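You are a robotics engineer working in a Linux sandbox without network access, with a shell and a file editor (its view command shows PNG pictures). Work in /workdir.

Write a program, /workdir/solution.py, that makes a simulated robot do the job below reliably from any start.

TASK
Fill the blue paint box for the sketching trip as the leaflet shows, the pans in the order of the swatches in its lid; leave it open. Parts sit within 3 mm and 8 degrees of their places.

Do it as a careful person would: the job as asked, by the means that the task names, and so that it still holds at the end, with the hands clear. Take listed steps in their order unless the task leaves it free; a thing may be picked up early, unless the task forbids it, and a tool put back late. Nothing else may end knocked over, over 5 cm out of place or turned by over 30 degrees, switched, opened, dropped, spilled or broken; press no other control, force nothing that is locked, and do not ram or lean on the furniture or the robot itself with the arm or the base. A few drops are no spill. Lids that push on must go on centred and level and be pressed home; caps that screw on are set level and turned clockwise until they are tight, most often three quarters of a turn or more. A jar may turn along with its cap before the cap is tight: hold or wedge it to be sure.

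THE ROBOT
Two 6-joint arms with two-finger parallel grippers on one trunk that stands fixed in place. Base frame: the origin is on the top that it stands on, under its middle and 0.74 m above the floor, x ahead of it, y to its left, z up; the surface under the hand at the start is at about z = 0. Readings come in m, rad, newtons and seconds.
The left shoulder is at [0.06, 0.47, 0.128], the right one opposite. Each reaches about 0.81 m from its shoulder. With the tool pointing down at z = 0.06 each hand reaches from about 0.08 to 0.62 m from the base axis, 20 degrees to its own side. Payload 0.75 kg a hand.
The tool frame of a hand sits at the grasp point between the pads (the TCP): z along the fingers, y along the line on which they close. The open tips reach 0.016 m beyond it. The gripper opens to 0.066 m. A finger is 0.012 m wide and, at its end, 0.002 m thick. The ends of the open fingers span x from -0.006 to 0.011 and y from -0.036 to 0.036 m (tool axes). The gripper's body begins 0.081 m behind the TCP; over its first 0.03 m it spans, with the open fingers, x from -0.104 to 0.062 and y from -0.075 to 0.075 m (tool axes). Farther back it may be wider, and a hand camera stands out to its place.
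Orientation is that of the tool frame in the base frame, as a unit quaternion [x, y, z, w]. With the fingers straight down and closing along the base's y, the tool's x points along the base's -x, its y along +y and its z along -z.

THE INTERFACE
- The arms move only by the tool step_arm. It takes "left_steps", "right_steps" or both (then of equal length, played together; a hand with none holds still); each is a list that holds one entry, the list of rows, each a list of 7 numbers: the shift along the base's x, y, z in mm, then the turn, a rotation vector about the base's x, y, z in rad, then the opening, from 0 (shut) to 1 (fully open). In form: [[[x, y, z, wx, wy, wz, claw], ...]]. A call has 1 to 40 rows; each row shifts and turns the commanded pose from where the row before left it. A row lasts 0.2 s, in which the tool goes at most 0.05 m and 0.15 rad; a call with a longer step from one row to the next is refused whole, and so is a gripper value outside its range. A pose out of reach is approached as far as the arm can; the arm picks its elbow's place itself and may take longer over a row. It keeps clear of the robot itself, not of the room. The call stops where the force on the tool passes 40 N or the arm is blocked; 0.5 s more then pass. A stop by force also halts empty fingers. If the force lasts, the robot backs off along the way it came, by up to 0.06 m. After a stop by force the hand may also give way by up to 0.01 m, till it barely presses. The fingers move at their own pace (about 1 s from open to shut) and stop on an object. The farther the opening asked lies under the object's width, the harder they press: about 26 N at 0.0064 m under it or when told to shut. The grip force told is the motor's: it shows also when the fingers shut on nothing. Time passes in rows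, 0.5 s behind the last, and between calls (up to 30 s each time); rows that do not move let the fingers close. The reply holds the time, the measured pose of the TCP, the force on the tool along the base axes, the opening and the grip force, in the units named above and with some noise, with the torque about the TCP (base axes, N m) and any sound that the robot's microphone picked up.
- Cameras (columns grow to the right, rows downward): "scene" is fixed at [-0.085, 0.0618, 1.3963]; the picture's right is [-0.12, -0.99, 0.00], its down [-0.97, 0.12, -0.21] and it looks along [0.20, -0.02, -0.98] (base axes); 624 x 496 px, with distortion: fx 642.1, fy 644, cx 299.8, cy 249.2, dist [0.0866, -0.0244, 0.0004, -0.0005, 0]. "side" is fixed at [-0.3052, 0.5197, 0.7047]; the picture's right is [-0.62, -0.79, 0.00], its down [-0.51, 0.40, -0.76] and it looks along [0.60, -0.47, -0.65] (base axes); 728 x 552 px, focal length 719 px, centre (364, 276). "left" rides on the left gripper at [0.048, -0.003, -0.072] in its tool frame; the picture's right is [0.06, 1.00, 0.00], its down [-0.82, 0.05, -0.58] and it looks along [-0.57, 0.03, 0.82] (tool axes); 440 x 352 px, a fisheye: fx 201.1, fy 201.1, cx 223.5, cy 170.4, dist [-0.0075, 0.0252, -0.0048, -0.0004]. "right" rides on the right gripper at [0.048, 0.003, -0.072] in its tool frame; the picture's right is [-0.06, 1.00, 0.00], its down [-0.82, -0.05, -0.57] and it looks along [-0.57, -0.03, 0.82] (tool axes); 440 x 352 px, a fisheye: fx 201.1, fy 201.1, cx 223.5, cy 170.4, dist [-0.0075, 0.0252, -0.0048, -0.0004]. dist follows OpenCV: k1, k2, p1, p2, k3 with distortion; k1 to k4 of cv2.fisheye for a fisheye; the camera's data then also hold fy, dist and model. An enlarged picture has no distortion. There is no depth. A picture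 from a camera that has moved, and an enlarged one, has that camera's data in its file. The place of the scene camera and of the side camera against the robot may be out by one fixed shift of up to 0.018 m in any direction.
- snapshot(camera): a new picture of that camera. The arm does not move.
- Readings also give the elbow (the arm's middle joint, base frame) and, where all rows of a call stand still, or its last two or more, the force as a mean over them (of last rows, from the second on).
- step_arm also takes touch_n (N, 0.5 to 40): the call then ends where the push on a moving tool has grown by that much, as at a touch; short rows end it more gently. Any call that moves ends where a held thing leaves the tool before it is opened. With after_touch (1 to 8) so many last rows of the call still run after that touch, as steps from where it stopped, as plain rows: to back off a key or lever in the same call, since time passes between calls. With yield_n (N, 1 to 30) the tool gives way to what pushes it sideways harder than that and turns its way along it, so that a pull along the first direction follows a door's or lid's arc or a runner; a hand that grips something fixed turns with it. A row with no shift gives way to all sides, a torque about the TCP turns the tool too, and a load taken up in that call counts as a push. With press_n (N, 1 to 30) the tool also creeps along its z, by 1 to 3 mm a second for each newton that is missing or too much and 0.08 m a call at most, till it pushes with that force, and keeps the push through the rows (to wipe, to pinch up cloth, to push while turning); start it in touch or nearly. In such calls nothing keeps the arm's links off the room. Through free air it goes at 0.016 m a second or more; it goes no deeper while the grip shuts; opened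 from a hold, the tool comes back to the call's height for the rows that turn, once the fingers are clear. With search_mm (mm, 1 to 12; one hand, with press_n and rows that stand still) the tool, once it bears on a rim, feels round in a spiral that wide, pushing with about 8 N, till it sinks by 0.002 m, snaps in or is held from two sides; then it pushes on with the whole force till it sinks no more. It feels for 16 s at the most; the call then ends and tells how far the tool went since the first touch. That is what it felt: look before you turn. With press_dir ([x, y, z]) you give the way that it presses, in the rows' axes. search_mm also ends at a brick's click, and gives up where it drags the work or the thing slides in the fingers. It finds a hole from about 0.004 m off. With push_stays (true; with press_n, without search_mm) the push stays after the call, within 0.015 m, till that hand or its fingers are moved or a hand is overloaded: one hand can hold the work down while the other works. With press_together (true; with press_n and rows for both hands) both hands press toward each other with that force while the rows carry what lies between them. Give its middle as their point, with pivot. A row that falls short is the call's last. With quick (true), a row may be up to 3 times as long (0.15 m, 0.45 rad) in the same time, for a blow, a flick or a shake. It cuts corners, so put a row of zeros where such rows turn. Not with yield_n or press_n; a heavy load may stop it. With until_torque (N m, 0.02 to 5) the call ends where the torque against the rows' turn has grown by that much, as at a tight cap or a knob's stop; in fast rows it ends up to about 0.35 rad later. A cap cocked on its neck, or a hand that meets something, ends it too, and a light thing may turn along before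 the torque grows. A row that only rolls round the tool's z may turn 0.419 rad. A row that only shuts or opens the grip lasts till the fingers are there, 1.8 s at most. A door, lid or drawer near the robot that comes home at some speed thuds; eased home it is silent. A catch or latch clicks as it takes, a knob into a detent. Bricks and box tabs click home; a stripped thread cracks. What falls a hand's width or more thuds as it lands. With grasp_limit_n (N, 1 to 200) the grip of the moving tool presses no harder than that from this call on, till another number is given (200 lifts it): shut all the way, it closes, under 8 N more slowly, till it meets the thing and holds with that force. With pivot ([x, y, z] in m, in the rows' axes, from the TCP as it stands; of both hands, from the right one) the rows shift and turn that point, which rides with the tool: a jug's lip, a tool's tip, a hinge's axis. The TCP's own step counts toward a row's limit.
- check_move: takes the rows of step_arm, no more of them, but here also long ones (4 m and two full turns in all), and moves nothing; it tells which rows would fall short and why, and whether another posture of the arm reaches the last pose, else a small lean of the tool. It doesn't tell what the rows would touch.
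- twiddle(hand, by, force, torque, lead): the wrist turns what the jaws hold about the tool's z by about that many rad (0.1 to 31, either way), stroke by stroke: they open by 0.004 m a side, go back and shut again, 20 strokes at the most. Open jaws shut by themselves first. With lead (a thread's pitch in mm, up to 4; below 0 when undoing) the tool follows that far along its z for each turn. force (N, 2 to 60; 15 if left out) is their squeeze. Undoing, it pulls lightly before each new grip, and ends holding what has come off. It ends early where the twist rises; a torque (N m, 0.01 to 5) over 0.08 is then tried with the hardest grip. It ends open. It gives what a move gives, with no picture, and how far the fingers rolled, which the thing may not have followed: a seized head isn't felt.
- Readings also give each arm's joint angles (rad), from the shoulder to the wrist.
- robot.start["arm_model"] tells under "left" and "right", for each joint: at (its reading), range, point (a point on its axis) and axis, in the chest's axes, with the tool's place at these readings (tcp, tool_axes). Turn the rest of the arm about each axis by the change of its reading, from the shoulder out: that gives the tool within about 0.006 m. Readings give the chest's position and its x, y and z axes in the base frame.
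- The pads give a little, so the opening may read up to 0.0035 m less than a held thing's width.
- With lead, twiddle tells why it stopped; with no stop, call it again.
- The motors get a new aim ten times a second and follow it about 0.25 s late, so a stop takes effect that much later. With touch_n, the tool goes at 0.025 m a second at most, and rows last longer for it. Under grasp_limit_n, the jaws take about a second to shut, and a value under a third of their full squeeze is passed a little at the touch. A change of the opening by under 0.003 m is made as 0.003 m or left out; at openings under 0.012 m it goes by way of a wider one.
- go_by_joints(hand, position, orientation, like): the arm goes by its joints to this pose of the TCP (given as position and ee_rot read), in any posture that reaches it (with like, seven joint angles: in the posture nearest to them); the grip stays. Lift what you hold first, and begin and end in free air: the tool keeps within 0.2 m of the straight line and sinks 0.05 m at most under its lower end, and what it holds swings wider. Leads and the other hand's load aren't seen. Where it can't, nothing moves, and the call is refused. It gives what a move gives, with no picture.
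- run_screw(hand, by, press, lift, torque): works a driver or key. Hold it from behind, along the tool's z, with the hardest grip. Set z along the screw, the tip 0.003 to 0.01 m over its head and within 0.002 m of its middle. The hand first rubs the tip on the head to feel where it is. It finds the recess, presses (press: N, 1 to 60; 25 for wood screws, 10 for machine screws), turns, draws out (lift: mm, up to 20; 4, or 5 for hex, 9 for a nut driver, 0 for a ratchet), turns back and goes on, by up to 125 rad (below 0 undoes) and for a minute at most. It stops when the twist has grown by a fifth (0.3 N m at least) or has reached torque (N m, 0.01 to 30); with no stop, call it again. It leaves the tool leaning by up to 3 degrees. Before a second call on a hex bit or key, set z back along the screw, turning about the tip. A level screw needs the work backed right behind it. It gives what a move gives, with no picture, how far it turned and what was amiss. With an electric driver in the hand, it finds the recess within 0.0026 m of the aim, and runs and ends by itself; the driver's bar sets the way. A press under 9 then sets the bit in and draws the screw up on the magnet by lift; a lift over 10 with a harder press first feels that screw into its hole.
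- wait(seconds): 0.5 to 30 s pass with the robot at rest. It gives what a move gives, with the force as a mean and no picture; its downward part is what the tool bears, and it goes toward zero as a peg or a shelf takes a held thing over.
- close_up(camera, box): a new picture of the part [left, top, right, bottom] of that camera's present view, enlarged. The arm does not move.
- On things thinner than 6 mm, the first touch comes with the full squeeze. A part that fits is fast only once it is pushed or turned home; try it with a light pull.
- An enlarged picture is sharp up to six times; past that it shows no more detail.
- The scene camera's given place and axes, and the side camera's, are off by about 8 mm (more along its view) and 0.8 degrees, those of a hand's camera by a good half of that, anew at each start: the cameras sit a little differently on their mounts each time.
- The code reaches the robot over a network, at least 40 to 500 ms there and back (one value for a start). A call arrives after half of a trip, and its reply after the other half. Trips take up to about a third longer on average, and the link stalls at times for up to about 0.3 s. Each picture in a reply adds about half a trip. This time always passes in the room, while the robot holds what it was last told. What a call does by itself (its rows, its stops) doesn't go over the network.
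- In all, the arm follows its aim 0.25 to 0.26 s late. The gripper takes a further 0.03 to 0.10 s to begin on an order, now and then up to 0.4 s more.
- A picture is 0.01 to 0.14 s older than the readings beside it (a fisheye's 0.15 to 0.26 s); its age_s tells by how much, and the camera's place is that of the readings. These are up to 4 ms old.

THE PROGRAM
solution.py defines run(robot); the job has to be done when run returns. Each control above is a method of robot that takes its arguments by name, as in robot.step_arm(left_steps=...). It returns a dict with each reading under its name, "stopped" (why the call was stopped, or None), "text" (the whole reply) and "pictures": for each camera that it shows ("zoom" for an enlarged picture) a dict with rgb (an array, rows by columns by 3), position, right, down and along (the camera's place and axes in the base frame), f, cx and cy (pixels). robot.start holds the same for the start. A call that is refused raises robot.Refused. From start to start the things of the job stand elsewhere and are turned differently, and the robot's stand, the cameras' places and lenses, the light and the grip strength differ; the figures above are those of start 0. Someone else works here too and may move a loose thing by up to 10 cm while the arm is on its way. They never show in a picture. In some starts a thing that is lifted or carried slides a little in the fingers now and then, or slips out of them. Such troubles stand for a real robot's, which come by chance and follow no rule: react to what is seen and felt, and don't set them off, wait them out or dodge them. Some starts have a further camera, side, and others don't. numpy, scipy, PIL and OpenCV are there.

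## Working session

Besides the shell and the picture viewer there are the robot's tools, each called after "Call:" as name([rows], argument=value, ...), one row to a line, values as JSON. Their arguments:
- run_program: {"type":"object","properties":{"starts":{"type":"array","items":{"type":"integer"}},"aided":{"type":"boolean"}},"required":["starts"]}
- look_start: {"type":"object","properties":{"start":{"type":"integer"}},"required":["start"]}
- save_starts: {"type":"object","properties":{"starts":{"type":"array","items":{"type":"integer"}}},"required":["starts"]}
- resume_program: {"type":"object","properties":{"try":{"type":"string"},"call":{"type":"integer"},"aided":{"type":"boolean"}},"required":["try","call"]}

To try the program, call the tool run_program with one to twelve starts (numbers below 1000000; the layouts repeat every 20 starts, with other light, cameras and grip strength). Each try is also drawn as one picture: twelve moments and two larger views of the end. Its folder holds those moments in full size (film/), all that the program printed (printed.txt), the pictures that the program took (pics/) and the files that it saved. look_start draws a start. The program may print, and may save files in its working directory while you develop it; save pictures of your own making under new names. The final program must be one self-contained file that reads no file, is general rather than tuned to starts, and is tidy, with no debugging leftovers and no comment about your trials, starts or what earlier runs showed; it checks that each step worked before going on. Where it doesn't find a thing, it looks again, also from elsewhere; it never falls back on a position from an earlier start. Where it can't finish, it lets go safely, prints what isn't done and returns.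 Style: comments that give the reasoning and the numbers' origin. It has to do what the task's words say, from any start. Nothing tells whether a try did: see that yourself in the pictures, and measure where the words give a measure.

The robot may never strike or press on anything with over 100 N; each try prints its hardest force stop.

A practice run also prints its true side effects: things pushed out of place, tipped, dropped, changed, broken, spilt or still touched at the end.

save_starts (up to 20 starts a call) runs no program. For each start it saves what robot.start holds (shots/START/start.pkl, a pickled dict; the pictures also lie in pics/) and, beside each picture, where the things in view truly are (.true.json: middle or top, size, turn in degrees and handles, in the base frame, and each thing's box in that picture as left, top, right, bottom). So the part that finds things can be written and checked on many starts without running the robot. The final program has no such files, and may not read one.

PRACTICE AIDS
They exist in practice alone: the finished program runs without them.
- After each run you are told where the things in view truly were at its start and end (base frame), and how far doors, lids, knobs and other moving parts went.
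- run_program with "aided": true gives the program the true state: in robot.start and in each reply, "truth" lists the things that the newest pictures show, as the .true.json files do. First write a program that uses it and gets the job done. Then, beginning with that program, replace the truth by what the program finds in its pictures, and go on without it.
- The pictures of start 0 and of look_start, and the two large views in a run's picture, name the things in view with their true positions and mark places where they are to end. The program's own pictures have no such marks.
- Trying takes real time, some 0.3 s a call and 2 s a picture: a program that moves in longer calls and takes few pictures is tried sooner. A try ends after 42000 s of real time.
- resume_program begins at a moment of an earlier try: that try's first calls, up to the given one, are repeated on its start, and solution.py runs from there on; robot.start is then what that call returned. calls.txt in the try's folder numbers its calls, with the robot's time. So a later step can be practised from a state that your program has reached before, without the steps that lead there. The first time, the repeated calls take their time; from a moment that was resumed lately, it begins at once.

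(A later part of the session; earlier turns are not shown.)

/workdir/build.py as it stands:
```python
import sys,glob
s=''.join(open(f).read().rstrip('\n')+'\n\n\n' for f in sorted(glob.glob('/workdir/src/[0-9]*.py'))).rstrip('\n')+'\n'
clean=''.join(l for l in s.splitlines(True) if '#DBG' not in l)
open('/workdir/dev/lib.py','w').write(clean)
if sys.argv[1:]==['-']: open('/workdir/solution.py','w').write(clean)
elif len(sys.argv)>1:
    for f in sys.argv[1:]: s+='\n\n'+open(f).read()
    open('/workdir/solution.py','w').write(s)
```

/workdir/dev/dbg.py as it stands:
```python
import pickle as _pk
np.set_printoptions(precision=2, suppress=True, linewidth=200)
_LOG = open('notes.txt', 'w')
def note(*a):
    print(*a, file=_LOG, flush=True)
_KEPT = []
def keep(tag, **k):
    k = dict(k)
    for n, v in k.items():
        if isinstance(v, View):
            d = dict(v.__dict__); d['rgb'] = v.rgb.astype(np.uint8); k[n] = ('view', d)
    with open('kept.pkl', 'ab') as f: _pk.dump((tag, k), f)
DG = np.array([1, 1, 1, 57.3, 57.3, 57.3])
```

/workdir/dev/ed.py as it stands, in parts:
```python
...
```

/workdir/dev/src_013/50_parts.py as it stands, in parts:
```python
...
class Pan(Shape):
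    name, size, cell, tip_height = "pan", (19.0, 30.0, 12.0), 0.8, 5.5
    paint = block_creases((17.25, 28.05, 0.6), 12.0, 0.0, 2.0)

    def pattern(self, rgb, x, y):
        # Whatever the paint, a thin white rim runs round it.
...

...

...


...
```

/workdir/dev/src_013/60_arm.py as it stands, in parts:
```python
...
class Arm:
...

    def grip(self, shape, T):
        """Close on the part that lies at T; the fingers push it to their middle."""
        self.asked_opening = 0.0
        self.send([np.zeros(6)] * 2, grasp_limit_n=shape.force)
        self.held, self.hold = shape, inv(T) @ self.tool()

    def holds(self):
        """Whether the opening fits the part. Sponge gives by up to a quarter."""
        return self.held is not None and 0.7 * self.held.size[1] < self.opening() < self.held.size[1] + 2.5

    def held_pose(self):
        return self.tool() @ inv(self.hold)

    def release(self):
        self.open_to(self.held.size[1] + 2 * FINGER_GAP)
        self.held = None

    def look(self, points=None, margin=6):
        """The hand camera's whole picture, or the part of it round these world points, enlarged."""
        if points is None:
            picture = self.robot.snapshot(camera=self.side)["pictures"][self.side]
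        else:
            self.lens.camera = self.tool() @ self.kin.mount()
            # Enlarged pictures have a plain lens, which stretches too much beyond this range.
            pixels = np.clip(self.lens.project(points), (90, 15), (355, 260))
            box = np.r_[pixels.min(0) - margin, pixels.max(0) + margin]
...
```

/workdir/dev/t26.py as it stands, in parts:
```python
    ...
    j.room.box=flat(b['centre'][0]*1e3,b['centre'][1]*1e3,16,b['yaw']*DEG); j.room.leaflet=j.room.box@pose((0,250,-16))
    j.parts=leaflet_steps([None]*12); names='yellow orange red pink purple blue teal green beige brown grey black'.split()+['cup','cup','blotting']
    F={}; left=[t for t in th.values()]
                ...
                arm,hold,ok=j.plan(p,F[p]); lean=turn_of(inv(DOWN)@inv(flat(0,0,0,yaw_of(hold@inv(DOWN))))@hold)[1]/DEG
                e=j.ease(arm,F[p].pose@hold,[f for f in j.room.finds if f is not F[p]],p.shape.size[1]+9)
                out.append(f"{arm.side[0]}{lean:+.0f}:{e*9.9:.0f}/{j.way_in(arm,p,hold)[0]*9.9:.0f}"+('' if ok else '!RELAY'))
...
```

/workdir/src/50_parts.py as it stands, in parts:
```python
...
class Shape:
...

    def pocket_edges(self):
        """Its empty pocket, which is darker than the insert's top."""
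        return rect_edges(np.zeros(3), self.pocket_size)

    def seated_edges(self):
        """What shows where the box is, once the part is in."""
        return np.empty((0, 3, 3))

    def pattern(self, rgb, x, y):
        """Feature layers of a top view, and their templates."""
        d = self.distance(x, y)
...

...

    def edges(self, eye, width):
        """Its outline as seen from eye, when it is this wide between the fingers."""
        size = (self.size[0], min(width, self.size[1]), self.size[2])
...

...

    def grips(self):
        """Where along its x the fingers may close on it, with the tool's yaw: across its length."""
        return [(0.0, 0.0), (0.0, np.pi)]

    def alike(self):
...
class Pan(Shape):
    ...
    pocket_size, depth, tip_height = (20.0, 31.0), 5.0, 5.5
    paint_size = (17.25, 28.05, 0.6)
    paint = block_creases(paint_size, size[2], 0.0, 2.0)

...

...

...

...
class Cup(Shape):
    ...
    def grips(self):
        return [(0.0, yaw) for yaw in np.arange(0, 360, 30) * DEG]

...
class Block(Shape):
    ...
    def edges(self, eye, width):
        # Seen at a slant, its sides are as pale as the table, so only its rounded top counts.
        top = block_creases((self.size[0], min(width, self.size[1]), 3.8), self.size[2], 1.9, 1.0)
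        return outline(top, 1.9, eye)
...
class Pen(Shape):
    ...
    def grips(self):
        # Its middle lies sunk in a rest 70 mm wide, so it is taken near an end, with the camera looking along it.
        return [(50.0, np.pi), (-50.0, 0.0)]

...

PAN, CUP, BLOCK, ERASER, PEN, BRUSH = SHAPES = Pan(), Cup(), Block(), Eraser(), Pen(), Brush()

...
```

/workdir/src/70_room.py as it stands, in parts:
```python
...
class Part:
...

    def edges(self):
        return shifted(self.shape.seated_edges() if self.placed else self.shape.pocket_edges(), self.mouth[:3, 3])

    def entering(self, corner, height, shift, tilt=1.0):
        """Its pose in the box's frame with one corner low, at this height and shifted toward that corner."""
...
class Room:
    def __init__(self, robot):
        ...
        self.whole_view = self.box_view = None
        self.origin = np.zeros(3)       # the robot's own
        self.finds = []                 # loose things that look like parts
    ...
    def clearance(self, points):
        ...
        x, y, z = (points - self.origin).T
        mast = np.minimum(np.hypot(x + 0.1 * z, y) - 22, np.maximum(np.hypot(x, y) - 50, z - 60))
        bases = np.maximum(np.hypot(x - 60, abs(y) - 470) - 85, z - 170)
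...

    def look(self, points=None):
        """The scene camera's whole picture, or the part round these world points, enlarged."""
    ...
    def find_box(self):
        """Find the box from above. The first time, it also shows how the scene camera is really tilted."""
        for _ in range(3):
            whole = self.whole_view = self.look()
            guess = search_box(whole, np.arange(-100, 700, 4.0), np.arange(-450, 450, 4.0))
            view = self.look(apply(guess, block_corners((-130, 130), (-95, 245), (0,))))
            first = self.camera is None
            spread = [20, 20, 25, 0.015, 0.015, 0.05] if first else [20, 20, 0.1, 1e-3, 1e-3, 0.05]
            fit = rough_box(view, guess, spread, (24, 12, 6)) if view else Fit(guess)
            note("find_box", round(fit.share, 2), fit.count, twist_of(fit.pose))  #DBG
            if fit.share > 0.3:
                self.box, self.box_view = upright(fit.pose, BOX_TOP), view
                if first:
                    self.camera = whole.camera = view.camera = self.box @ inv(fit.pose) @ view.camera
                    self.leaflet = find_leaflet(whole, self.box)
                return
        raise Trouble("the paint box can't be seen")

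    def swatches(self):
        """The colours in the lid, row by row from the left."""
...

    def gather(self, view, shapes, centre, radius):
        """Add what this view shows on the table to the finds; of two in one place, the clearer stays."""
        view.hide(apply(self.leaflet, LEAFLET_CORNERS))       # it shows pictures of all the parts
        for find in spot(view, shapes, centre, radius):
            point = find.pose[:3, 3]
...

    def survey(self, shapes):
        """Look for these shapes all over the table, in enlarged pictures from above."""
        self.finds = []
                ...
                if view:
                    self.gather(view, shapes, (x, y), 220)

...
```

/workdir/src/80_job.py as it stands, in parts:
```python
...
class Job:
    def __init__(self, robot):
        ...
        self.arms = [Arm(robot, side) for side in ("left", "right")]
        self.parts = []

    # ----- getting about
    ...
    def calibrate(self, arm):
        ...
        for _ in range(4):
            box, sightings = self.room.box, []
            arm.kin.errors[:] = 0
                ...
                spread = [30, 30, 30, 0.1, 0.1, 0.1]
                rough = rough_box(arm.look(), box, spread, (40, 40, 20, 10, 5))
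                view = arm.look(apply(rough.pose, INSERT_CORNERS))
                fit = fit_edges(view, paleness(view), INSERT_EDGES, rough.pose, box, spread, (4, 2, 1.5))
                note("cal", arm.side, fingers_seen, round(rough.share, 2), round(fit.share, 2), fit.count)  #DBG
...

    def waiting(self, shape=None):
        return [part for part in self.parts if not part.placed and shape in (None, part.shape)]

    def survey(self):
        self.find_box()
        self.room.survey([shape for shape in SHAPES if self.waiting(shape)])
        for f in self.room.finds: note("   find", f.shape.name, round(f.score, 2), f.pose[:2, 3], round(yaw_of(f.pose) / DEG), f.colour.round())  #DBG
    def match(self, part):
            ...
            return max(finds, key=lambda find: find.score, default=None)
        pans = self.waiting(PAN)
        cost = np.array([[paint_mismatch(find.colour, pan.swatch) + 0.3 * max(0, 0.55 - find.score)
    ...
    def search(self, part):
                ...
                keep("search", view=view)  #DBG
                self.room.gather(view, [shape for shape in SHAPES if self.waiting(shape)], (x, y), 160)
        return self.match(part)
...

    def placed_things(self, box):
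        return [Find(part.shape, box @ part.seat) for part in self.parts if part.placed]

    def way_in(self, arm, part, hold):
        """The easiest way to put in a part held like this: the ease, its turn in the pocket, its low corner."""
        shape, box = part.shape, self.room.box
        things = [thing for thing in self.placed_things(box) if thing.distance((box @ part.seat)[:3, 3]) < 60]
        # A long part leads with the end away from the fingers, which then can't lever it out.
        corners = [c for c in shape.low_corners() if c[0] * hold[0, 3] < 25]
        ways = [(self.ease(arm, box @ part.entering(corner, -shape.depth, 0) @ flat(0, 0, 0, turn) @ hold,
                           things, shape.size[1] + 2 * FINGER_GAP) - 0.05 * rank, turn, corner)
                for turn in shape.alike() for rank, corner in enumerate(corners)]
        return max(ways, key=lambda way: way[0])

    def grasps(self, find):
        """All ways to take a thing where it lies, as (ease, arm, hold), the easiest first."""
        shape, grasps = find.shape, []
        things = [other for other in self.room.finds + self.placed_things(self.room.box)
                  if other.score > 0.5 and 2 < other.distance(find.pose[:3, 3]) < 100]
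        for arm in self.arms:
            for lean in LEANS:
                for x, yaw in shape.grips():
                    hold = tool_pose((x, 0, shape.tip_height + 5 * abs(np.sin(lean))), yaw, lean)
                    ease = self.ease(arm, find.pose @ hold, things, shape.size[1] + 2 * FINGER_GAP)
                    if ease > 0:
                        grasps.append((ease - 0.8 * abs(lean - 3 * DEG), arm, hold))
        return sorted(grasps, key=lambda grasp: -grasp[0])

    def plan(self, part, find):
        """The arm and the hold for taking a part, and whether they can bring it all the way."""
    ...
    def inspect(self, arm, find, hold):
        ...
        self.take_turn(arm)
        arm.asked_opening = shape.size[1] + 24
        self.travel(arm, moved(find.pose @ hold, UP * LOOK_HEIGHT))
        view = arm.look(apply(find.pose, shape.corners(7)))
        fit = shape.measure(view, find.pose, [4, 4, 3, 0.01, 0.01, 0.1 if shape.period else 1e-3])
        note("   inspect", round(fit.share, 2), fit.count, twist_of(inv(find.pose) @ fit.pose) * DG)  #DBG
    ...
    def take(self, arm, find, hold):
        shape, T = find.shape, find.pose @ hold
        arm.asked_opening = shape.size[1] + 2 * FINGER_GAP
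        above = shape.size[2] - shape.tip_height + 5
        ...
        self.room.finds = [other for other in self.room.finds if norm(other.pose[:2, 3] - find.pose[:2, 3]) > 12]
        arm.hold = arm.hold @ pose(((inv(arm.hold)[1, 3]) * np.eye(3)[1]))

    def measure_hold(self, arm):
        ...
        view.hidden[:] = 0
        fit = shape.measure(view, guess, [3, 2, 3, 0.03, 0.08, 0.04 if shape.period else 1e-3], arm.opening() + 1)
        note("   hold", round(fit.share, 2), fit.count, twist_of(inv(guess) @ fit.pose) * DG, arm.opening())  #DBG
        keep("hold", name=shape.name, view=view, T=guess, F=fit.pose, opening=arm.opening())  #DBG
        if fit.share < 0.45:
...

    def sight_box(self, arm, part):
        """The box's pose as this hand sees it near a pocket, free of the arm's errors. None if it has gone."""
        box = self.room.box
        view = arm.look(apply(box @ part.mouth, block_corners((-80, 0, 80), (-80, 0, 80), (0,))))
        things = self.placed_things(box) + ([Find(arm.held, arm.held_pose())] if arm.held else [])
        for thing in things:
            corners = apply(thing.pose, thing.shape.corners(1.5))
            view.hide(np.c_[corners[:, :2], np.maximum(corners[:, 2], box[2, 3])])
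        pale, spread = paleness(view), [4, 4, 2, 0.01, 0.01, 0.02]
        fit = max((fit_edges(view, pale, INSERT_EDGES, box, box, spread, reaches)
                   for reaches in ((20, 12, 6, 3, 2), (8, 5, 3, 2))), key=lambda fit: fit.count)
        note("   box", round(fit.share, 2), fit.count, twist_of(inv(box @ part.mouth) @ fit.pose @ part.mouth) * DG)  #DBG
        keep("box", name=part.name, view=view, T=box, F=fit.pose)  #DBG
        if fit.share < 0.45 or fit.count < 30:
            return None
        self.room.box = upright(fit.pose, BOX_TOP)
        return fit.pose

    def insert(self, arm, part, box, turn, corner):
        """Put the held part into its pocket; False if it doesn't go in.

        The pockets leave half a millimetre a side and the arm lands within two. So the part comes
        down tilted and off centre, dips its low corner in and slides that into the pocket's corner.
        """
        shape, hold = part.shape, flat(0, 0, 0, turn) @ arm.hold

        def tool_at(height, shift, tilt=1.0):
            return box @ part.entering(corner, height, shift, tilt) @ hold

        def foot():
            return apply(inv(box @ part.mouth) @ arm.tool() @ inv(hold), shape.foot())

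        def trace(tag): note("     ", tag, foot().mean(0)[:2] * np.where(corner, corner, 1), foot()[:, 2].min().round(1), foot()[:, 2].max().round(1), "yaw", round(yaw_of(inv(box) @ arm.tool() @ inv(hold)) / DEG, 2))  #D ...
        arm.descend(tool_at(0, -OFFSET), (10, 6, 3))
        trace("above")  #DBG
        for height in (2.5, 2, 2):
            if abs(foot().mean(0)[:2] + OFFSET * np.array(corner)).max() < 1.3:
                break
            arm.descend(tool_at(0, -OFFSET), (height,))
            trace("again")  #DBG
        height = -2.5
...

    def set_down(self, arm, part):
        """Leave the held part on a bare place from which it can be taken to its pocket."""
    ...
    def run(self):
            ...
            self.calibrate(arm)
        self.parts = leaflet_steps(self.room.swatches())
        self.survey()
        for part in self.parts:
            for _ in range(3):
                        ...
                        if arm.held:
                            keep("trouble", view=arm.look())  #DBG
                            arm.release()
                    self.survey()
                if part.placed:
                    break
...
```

View /workdir/dev/m.png

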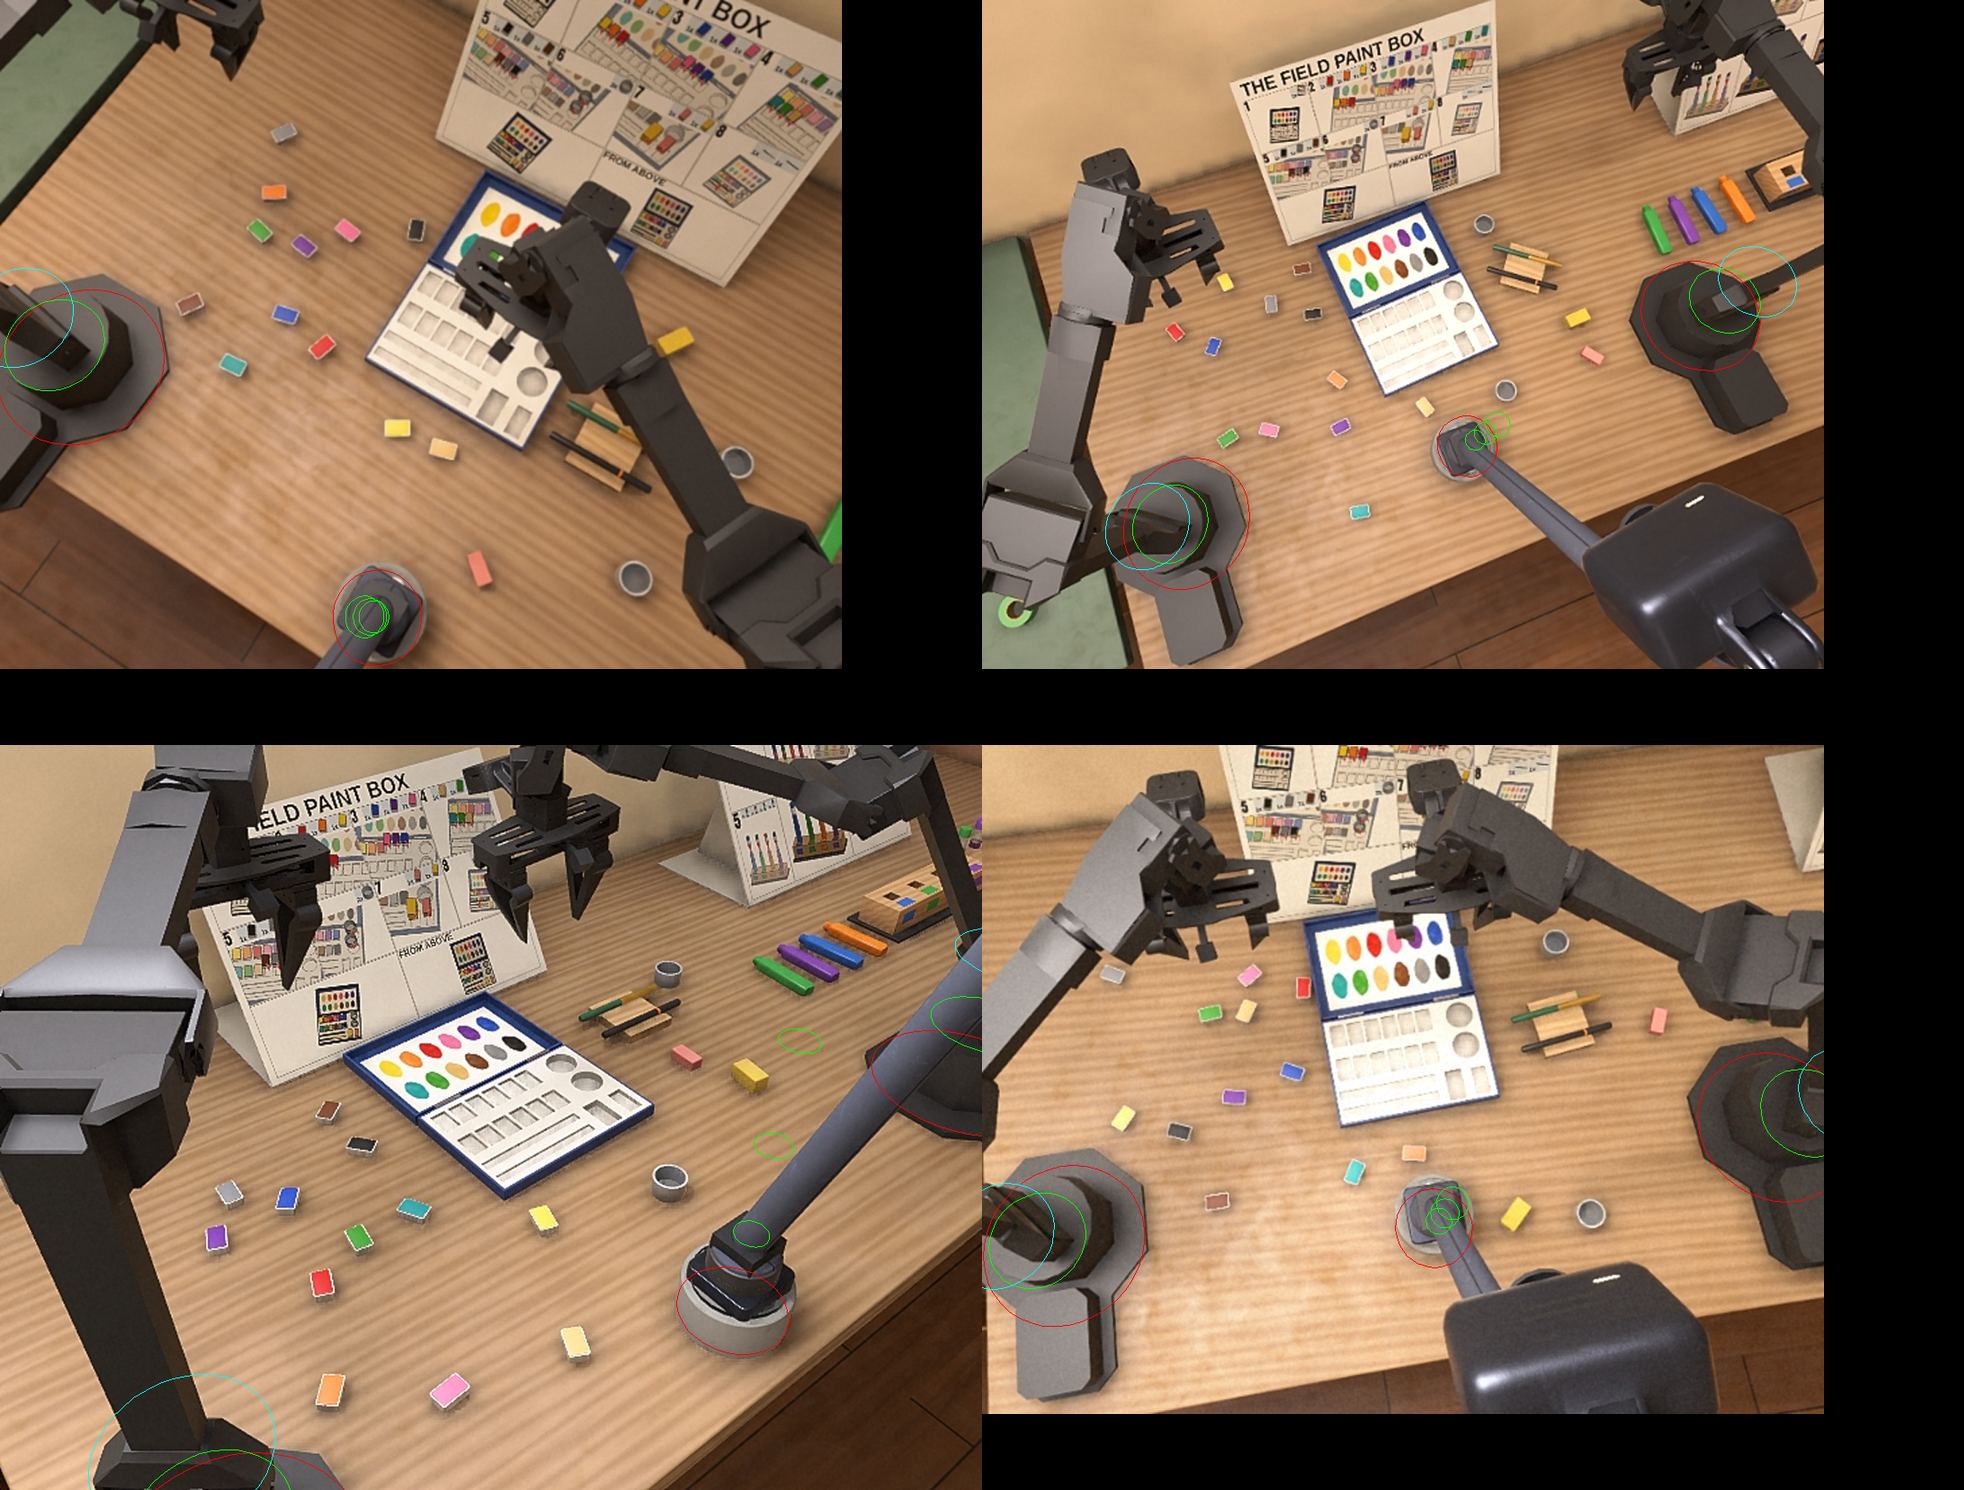

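```bash
cd /workdir/dev; cat > t36.py <<'E'
from viz import *
import pickle
st=pickle.load(open('../shots/0/start.pkl','rb')); v=View(st['pictures']['side'])
for px in ((570,356),(640,268),(711,178)):
    d=v.camera[:3,:3]@np.r_[(np.array(px)-v.centre)/v.focal,1]; o=v.camera[:3,3]; print(o-d*o[1]/d[1])
E
python3 t36.py; grep -n '' ../runs/013_start2/printed.txt | tail -5; sed -n 1,12p ../runs/013_start2/calls.txt | cut -c1-200; wc -l ../runs/013_start2/calls.txt
```

```text
[-14.25811075   0.         121.25893783]
[-59.86221199   0.         277.7076472 ]
[-92.99586255   0.         392.67214268]
13:    self.room.find_box()
14:    ~~~~~~~~~~~~~~~~~~^^
15:  File "solution.py", line 1001, in find_box
16:    raise Trouble("the paint box can't be seen")
17:<run_path>.Trouble: the paint box can't be seen
1 2.9 s step_arm
2 6.6 s step_arm
3 6.8 s snapshot
4 7.7 s close_up
5 11.4 s step_arm
6 11.6 s close_up
7 12.0 s snapshot
8 12.4 s close_up
9 15.2 s step_arm
10 15.4 s snapshot
11 15.8 s close_up
12 20.0 s step_arm
481 ../runs/013_start2/calls.txt
```

```bash
cd /workdir/dev; python3 - <<'E'
from ed import *
f='50_parts.py'
between(f,'    def seated_edges(self):\n        """What','    def pattern(self, rgb, x, y):\n        """Feature','')
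between(f,'    paint_size = ','    def pattern(self, rgb, x, y):\n        # Whatever','''    paint = block_creases((17.25, 28.05, 0.6), 12.0, 0.0, 2.0)

''')
sub(f,'''    def pocket_edges(self):
        """Its''','''    def width(self, hold):
        """Its size between the fingers, where the tool has this pose in its frame."""
        return self.size[np.argmax(abs(hold[:2, 1]))]

    def pocket_edges(self):
        """Its''')
between(f,'    def edges(self, eye, width):\n        """Its outline','    def grips(self):\n        """Where','''    def edges(self, eye, size):
        """Its outline as seen from eye, when the fingers have squeezed it to this size."""
        return outline(block_creases(size, size[2], 1.9, 1.0), 1.9, eye)

    def measure(self, view, guess, spread, size=None, sunk=-np.inf):
        """Its pose in a close view, where the guess is good to about 4 mm. What lies below `sunk` is hidden."""
        image = self.image(view)
        scale = view.focal[0] / norm(view.camera[:3, 3] - guess[:3, 3])
        spread = np.array(spread) * ([1] * 5 + [1 if self.period else 0.01])

        def edges(eye):
            samples = self.edges(eye, size or self.size)
            return samples[samples[:, 0, 2] > sunk]

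        searches = [(shift, 2, False) for shift in self.starts] + [((0, 0, 0), 6, True)] * self.innermost
        fits = [fit_edges(view, image, edges, guess @ pose(shift), guess, spread,
                          [*np.geomspace(max(scale * reach, 5), 4, 5), 3], innermost)
                for shift, reach, innermost in searches]
        return max(fits, key=lambda fit: fit.count)

''')
sub(f,'''        """Where along its x the fingers may close on it, with the tool's yaw: across its length."""
        return [(0.0, 0.0), (0.0, np.pi)]
''','''        """Where along its x the fingers may close on it, the tool's yaw, and how much that counts against it.

        The box has room for fingers at its short sides; at the long ones, the next part is in their way.
        """
        return [(0.0, 0.0, 0.0), (0.0, np.pi, 0.0), (0.0, np.pi / 2, 0.5), (0.0, -np.pi / 2, 0.5)]
''')
sub(f,'def edges(self, eye, width):','def edges(self, eye, size):',0)
sub(f,'(self.size[0], min(width, self.size[1]), 3.8), self.size[2]','(*size[:2], 3.8), size[2]')
sub(f,'[(0.0, yaw) for yaw in np.arange(0, 360, 30) * DEG]','[(0.0, yaw, 0.0) for yaw in np.arange(0, 360, 30) * DEG]')
sub(f,'[(50.0, np.pi), (-50.0, 0.0)]','[(50.0, np.pi, 0.0), (-50.0, 0.0, 0.0)]')
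sub(f,'''PAN, CUP, BLOCK, ERASER, PEN, BRUSH = SHAPES''','''class Case(Shape):
    """The box with its open lid, as an obstacle."""

    size = (*np.ptp(BOX_OUTLINE, axis=1), BOX_TOP)
    place = pose((*np.mean(BOX_OUTLINE, 1), -BOX_TOP))       # in the box's frame


PAN, CUP, BLOCK, ERASER, PEN, BRUSH = SHAPES''')

f='60_arm.py'
between(f,'    def grip(self, shape, T):','    def look(','''    def grip(self, shape, T):
        """Close on the part that lies at T; the fingers push it to their middle."""
        self.asked_opening = 0.0
        self.send([np.zeros(6)] * 2, grasp_limit_n=shape.force)
        self.held, self.hold = shape, inv(T) @ self.tool()
        self.hold = self.hold @ pose((0, inv(self.hold)[1, 3], 0))

    def holds(self):
        """Whether the opening fits the part. Sponge gives by up to a quarter."""
        return self.held is not None and 0.7 < self.opening() / self.held.width(self.hold) < 1.1

    def held_pose(self):
        return self.tool() @ inv(self.hold)

    def held_size(self):
        size = list(self.held.size)
        across = np.argmax(abs(self.hold[:2, 1]))
        size[across] = min(size[across], self.opening() + 0.5)
        return size

    def release(self):
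        self.open_to(self.held.width(self.hold) + 2 * FINGER_GAP)
        self.held = None

''')

f='70_room.py'
between(f,'    def edges(self):','    def entering','')
sub(f,'''        self.origin = np.zeros(3) ''','''        self.parts = leaflet_steps()
        self.origin = np.zeros(3) ''')
between(f,'        mast = np.minimum','    def look(','''        # The mast leans back from a foot; each arm stands on a turret on a low plate.
        mast = np.minimum(np.hypot(x + 0.25 * (z - 70), y) - 20, np.maximum(np.hypot(x, y) - 48, z - 110))
        out = np.hypot(x - 60, abs(y) - 470)
        bases = np.minimum(np.maximum(out - 60, z - 170), np.maximum(out - 105, z - 20))
        return min(sheet.min(), wall.min(), mast.min(), bases.min())

    def case(self):
        return Find(Case(), self.box @ Case.place)

    def box_distance(self, points):
        """How far points are from the box and its lid as seen from above, below zero on them."""
        return self.case().distance(points * (1, 1, 0) - UP * 1e3)

    def waiting(self, shape=None):
        return [part for part in self.parts if not part.placed and shape in (None, part.shape)]

    def placed_things(self):
        return [Find(part.shape, self.box @ part.seat) for part in self.parts if part.placed]

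    def box_edges(self):
        """Where the insert's top borders on something darker: at its rim and at the empty pockets."""
        pockets = [shifted(part.shape.pocket_edges(), part.mouth[:3, 3]) for part in self.waiting()]
        return np.vstack([inward(INSERT_RIM), *pockets])

''')
between(f,'        for _ in range(3):\n            whole','            note("find_box"','''        first = self.camera is None
        # Full, it is hard to tell from the leaflet behind its lid; but it won't have been turned round.
        angles = np.arange(0, 360, 3) * DEG if first else yaw_of(self.box) + np.arange(-90, 90, 3) * DEG
        for _ in range(3):
            whole = self.whole_view = self.look()
            guess = search_box(whole, np.arange(-100, 700, 4.0), np.arange(-450, 450, 4.0), angles)
            view = self.look(apply(guess, block_corners((-130, 130), (-95, 245), (0,))))
            spread = [20, 20, 25, 0.015, 0.015, 0.05] if first else [20, 20, 0.1, 1e-3, 1e-3, 0.05]
            fit = rough_box(view, self.box_edges(), guess, spread, (24, 12, 6)) if view else Fit(guess)
''')
between(f,'    def swatches(self):','    def gather','''    def read_swatches(self):
        """The colours in the lid, row by row from the left, are those of the pans."""
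        view = self.box_view
        for part, centre in zip(self.parts, SWATCHES):
            part.swatch = np.median(view.colours(apply(self.box, centre + PATCH)), 0) * WOOD / wood_colour(view.rgb)

''')
sub(f,'''    def survey(self, shapes):
        """Look for these shapes all over''','''    def survey(self):
        """Look for the missing parts all over''')
sub(f,'self.gather(view, shapes, (x, y), 220)','self.gather(view, (x, y), 220)')
sub(f,'def gather(self, view, shapes, centre, radius):','def gather(self, view, centre, radius):')
sub(f,'in spot(view, shapes, centre, radius):','in spot(view, filter(self.waiting, SHAPES), centre, radius):')

f='80_job.py'
sub(f,'        self.parts = []\n','')
sub(f,'rough_box(arm.look(), box,','rough_box(arm.look(), edges, box,')
sub(f,'paleness(view), INSERT_EDGES, rough.pose','paleness(view), edges, rough.pose')
sub(f,'box, sightings = self.room.box, []','box, edges, sightings = self.room.box, self.room.box_edges(), []')
between(f,'    def waiting(self','    def survey','')
sub(f,'self.room.survey([shape for shape in SHAPES if self.waiting(shape)])','self.room.survey()')
sub(f,'self.waiting(PAN)','self.room.waiting(PAN)')
sub(f,'self.room.gather(view, [shape for shape in SHAPES if self.waiting(shape)], (x, y), 160)','self.room.gather(view, (x, y), 160)')
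between(f,'    def placed_things(self, box):','    def plan(self','''    def way_in(self, arm, part, hold):
        """The easiest way to put in a part held like this: the ease, its turn in the pocket, its low corner."""
        shape, box = part.shape, self.room.box
        things = [thing for thing in self.room.placed_things() if thing.distance((box @ part.seat)[:3, 3]) < 60]
        # A long part leads with the end away from the fingers, which then can't lever it out.
        corners = [c for c in shape.low_corners() if c[0] * hold[0, 3] < 25]
        ways = [(self.ease(arm, box @ part.entering(corner, -shape.depth, 0) @ flat(0, 0, 0, turn) @ hold,
                           things, shape.width(hold) + 2 * FINGER_GAP) - 0.05 * rank, turn, corner)
                for turn in shape.alike() for rank, corner in enumerate(corners)]
        return max(ways, key=lambda way: way[0])

    def grasps(self, find):
        """All ways to take a thing where it lies, as (ease, arm, hold), the easiest first."""
        shape, grasps = find.shape, []
        things = [other for other in self.room.finds + self.room.placed_things() + [self.room.case()]
                  if other.score > 0.5 and 2 < other.distance(find.pose[:3, 3]) < 100]
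        for arm in self.arms:
            for lean in LEANS:
                for x, yaw, drawback in shape.grips():
                    hold = tool_pose((x, 0, shape.tip_height + 5 * abs(np.sin(lean))), yaw, lean)
                    ease = self.ease(arm, find.pose @ hold, things, shape.width(hold) + 2 * FINGER_GAP)
                    if ease > 0:
                        grasps.append((ease - drawback - 0.8 * abs(lean - 3 * DEG), arm, hold))
        return sorted(grasps, key=lambda grasp: -grasp[0])

''')
sub(f,'arm.asked_opening = shape.size[1] + 24','arm.asked_opening = min(shape.width(hold) + 24, FULL_OPENING)')
sub(f,'[4, 4, 3, 0.01, 0.01, 0.1 if shape.period else 1e-3]','[4, 4, 3, 0.01, 0.01, 0.1]')
sub(f,'arm.asked_opening = shape.size[1] + 2 * FINGER_GAP','arm.asked_opening = shape.width(hold) + 2 * FINGER_GAP')
sub(f,'''        arm.hold = arm.hold @ pose(((inv(arm.hold)[1, 3]) * np.eye(3)[1]))
''','')
sub(f,'[3, 2, 3, 0.03, 0.08, 0.04 if shape.period else 1e-3], arm.opening() + 1)','[3, 3, 3, 0.06, 0.06, 0.04], arm.held_size())')
sub(f,'opening=arm.opening())  #DBG','size=arm.held_size())  #DBG')
between(f,'    def sight_box(','    def set_down','''    def sight_box(self, arm, part):
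        """The box's pose as this hand sees it near a pocket, free of the arm's errors. None if it has gone."""
        box = self.room.box
        tip = apply(inv(box) @ arm.tool(), TIP[:3, 3])
        if isinstance(part.shape, Pen):
            # The nearly shut fingers hide all edges that run across the groove, except near the box's end.
            ahead = np.sign((inv(box) @ arm.tool())[0, 0]) * 72 - tip[0]
            vantage = raised(moved(arm.tool(), ahead * box[:3, 0]), BOX_TOP + 28)
            if self.ease(arm, vantage) > -0.2:
                arm.move((raised(arm.tool(), BOX_TOP + 28), SLOW), (vantage, SLOW))
                tip[0] += ahead
        view = arm.look(apply(box @ pose((*tip[:2], 0)), block_corners((-65, 0, 65), (-80, 0, 80), (0,))))
        near = Find(arm.held, arm.held_pose()) if arm.held else Find(part.shape, box @ part.seat)
        for thing in self.room.placed_things() + [near]:
            corners = apply(thing.pose, thing.shape.corners(1.5))
            view.hide(np.c_[corners[:, :2], np.maximum(corners[:, 2], BOX_TOP)])
        # Calibrated, the arm knows the box's height and tilt better than the few edges in sight do.
        pale, edges, spread = paleness(view), self.room.box_edges(), [3, 3, 0.3, 0.002, 0.002, 0.02]
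        fit = max((fit_edges(view, pale, edges, box, box, spread, reaches)
                   for reaches in ((8, 5, 3, 2), (20, 12, 6, 3, 2))), key=lambda fit: fit.count)
        note("   box", round(fit.share, 2), fit.count, twist_of(inv(box @ part.mouth) @ fit.pose @ part.mouth) * DG)  #DBG
        keep("box", name=part.name, view=view, T=box, F=fit.pose, E=edges)  #DBG
        if fit.share < 0.6 or fit.count < 30:
            return None
        self.room.box = upright(fit.pose, BOX_TOP)
        return fit.pose

    def insert(self, arm, part, box, turn, corner):
        """Put the held part into its pocket; False if it doesn't go in.

        The pockets leave half a millimetre a side and the arm lands within two. So the part comes
        down tilted and off centre, dips its low corner in and slides that into the pocket's corner.
        """
        shape, hold = part.shape, flat(0, 0, 0, turn) @ arm.hold

        def tool_at(height, shift, tilt=1.0):
            return box @ part.entering(corner, height, shift, tilt) @ hold

        def foot():
            return apply(inv(box @ part.mouth) @ arm.tool() @ inv(hold), shape.foot())

        def lowest():
            return foot()[:, 2].min()

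        def trace(tag): note("     ", tag, foot().mean(0)[:2] * np.where(corner, corner, 1), foot()[:, 2].min().round(1), foot()[:, 2].max().round(1), "yaw", round(yaw_of(inv(box) @ arm.tool() @ inv(hold)) / DEG, 2), "tip", round((inv(box) @ arm.tool() @ TIP)[2, 3], 1))  #DBG
        if norm(arm.miss(tool_at(HOVER_HEIGHT, -OFFSET))) > 20:
            self.travel(arm, tool_at(HOVER_HEIGHT, -OFFSET))
        arm.descend(tool_at(0, -OFFSET), (10, 6, 3))
        trace("above")  #DBG
        for height in (2.5, 2, 2):
            if abs(foot().mean(0)[:2] + OFFSET * np.array(corner)).max() < 1.3:
                break
            arm.descend(tool_at(0, -OFFSET), (height,))
            trace("again")  #DBG
        for height in -shape.dip - np.array([0, 1.5, 3]):
            arm.move((tool_at(height, -OFFSET), CREEP), touching=height < -shape.dip)
            trace("dip")  #DBG
            if lowest() < 1.2 - shape.dip:
                break
        if lowest() > -0.7:
            return False
        # Once its high sides have slipped off the rim, it sinks.
        for shift in (3, 5, 7):
            arm.move((tool_at(height - shape.sink / 3, shift), 2), (tool_at(height - shape.sink, shift), 2),
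                     touching=True)
            trace("slide")  #DBG
            height -= shape.sink / 3
            if lowest() < -3.8 or (foot().mean(0)[:2] @ corner > 1.5 and not shape.sink):
                break
        if not shape.sink:
            arm.move((tool_at(-shape.depth, 2, 0.5), 2), touching=True)
            trace("level")  #DBG
            return lowest() < -2
        arm.move((tool_at(min(height - 2, -shape.depth) - 1, 1, 0), 2), touching=True)
        trace("level")  #DBG
        return foot()[:, 2].max() < -2

    def put_in(self, arm, part):
        """Carry the held part to its pocket and leave it there. False if this hold won't do."""
        for _ in range(5):
            ease, turn, corner = self.way_in(arm, part, arm.hold)
            note("   way", round(ease, 2), round(turn / DEG), corner)  #DBG
            if ease < -0.2:
                break
            hover = self.room.box @ part.entering(corner, HOVER_HEIGHT, -OFFSET) @ flat(0, 0, 0, turn) @ arm.hold
            if norm(arm.miss(hover)) > 30:
                self.travel(arm, hover)
            self.measure_hold(arm)
            box = self.sight_box(arm, part)
            if box is None:
                self.find_box()
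                continue
            done = self.insert(arm, part, box, turn, corner)
            if done:
                arm.release()
            arm.move((moved(arm.tool(), UP * 3), CREEP), (moved(arm.tool(), UP * 24), SLOW), touching=True)
            if done:
                return True
        return False

    def seated(self, arm, part):
        """Look whether the part that the arm has just let go of sits in its pocket."""
        shape = part.shape
        view = arm.look(apply(self.room.box @ part.seat, shape.corners(7)))
        box = self.sight_box(arm, part)
        seat = (self.room.box if box is None else box) @ part.seat
        fit = shape.measure(view, seat, [2, 2, 3, 0.05, 0.05, 0.03], sunk=shape.depth)
        error = twist_of(inv(seat) @ fit.pose)
        note("   seated", round(fit.share, 2), fit.count, error * DG, arm.reply["time"])  #DBG
        keep("seated", name=part.shape.name, view=view, T=seat, F=fit.pose)  #DBG
        return True

''')
sub(f,'''        self.parts = leaflet_steps(self.room.swatches())
''','''        self.room.read_swatches()
''')
sub(f,'for part in self.parts:','for part in self.room.parts:')
sub(f,'''                            keep("trouble", view=arm.look())  #DBG
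                            arm.release()
                    self.survey()
''','''                            keep("trouble", view=arm.look(), T=arm.held_pose(), name=arm.held.name)  #DBG
                            note("   at", arm.held_pose()[:3, 3], arm.opening(), arm.reply["time"])  #DBG
                            arm.release()
                    self.survey()
                    keep("trouble scene", view=self.room.whole_view)  #DBG
''')
E
sed -i 's/k.get(.opening.,99)+1/k.get("size",sh.size)/; s/INSERT_EDGES/k["E"]/' look.py
cd ..; python3 build.py dev/dbg.py; cd dev
sed -i 's/j.parts=leaflet_steps(\[None\]\*12)/j.parts=j.room.parts/; s/,16,b/,17,b/; s/250,-16/250,-17/; s/p.shape.size\[1\]+9/p.shape.width(hold)+9/' t26.py
sed -i "s/out.append(f\"{arm.side\[0\]}/out.append(f\"{'X' if p.shape.period and abs(hold[0,1])>.5 else ''}{arm.side[0]}/" t26.py; python3 t26.py
```

```text
0 l+0:10/10 l+10:9/10 l+0:10/10 l+0:10/10 l+0:10/9 l+10:10/9 l+0:10/10 l+0:10/10 l+0:10/10 l+0:10/10 l+0:10/10 l+10:10/10 r+0:10/10 r+0:10/10 r+0:10/10 0.4
1 l+0:10/10 l+0:10/10 l+0:10/10 l+0:10/10 l+0:10/10 l+20:9/10 l+0:10/10 l+10:9/10 l+0:10/10 l+0:10/10 l+0:10/10 l+0:10/10 r+0:10/10 r+0:10/10 r+0:10/10 0.3
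2 l+0:10/10 l+0:10/10 l+0:10/10 l+0:10/10 l+0:10/9 l+10:10/10 l+0:10/10 l+0:10/10 l+0:10/10 l+0:10/10 l+0:10/10 l+0:10/9 r+0:10/10 r+0:10/10 l+10:9/10 0.4
3 r+28:10/8 l+0:10/10 l+0:10/10 l+0:10/10 l+0:10/10 l+0:10/10 l+0:10/10 l+0:10/10 l+0:10/10 l+0:10/10 l+0:10/10 l+0:10/10 r+0:10/10 l+20:9/10 r+0:10/10 0.4
4 l+0:10/10 l+0:10/10 l+10:10/10 l-20:9/10 l+10:10/10 l+10:10/9 l+10:9/10 l+0:10/10 l+0:10/10 l+0:10/10 l+0:10/10 l+10:10/10 r+0:10/10 r+20:10/10 r+0:10/10 0.4
5 l+0:10/10 l+0:10/10 l+0:10/10 l+0:10/10 l+0:10/10 r+28:4/10 l+0:10/10 l+0:10/10 l+20:10/10 l+0:10/10 l+0:10/10 r+28:9/10 r+0:10/10 r-0:10/10 r+0:10/10 0.4
6 l+0:10/10 l+0:10/10 l+0:10/10 l+0:10/10 l+0:10/9 l+10:10/10 l+0:10/10 l+0:10/10 l+20:4/10 l+0:10/10 l+0:10/10 l+10:10/10 r+0:10/10 r+10:10/10 r+0:10/10 0.3
7 l+0:10/10 l+0:10/10 l+20:10/10 l+0:10/10 l+10:10/10 l+10:10/9 l+0:10/10 l+0:10/10 l+10:10/10 l+0:10/10 l+0:10/10 l+10:10/10 r+0:10/10 r+0:10/10 r+0:10/10 0.3
8 l+0:10/10 l+0:10/10 l+0:10/10 l+0:10/10 l+0:10/10 l-10:10/10 l+0:10/10 l+0:10/10 r+28:4/10 l+0:10/10 l+0:10/10 l+0:10/10 r+0:10/10 r+0:10/10 r+0:10/10 0.3
9 l+0:10/10 l+0:10/10 l+10:9/10 l+0:10/10 l+10:10/10 l+10:10/9 l-10:8/10 l+0:10/10 l+0:10/10 l+0:10/10 l+0:10/10 l+10:10/10 r+0:10/10 r+0:10/10 r+0:10/10 0.3
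10 l+0:10/10 l+0:10/10 l+0:10/10 r+0:10/10 r+0:10/10 l+20:10/10 l+0:10/10 l+0:10/10 l+0:10/10 l+0:10/10 l+0:10/9 l+10:10/10 r+0:10/10 r+0:10/10 r+0:10/10 0.4
11 l+0:10/10 l+0:10/10 l+0:10/10 l+0:10/10 l+0:10/10 l+0:10/10 l+0:10/10 l+0:10/10 l+0:10/10 Xl+0:10/-2!RELAY l+0:10/10 l+0:10/10 r+0:10/10 r+0:10/10 r+0:10/10 0.4
12 l+0:10/10 l+0:10/10 l+0:10/10 l+0:10/10 l+0:10/10 l+0:10/10 l+0:10/10 l+0:10/10 l+0:10/10 l+0:1/10 l+0:10/10 l+0:10/10 r+0:10/10 r+0:10/10 r+0:10/10 0.3
13 l+0:10/10 l+0:10/10 l+0:10/10 l+0:10/10 l+0:10/10 l+10:10/10 l+0:10/10 l+0:10/10 l+0:10/10 l+0:10/10 l+0:10/10 l+0:10/10 r+0:10/10 r+0:10/10 r-10:10/8 0.4
14 l+0:6/10 r-28:4/10 l+0:10/10 l+0:10/10 l+0:10/10 l+0:10/10 l+20:8/10 l+0:10/10 l+0:10/10 l+0:10/10 l+0:10/10 l+0:10/10 r+0:10/10 r+0:10/10 r+28:10/9 0.3
15 l+0:10/10 l+0:10/10 l+0:10/10 l+0:10/10 l+0:10/10 l+0:10/10 l+0:10/10 l+10:8/10 Xl-28:10/-2!RELAY l+10:10/10 l+0:10/10 l+0:10/10 r+0:10/10 r+10:10/10 r+0:10/10 0.4
16 l+0:10/10 l+0:10/10 l+0:10/10 l+0:10/10 l+0:10/9 l+10:10/10 l+0:10/10 l+0:10/10 l+0:10/10 l+0:10/10 l+0:10/10 l+0:10/9 r+0:10/10 r+0:10/10 r+0:10/10 0.3
17 l+0:10/10 l+0:10/10 l+0:10/10 l+0:10/10 l+0:10/10 l+0:10/9 l+0:10/10 l+0:10/10 l+0:10/10 l+10:10/10 l+0:10/10 l+0:10/10 r+0:10/10 r+0:10/10 r+20:9/10 0.3
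18 l+0:10/10 l+0:10/10 l+0:10/10 l+0:10/9 r+0:10/10 l+10:10/9 l+0:10/10 l+0:10/10 l+0:10/10 l+0:10/10 l+0:10/9 l+10:10/10 r+0:10/10 r+0:10/10 r+0:10/10 0.4
19 l+0:10/10 l+0:10/10 l+0:10/10 l+0:10/10 l+0:10/10 l+0:10/10 l+0:10/10 l+0:10/10 l+0:10/10 l+0:10/10 l+0:10/10 l+0:10/10 r+0:10/10 r+0:10/10 r+0:10/10 0.4
```

```bash
cd /workdir; sed -i 's/if ease < -0.2:/if ease < -0.1:/' src/80_job.py; python3 build.py dev/dbg.py
```

```text
(no output)
```

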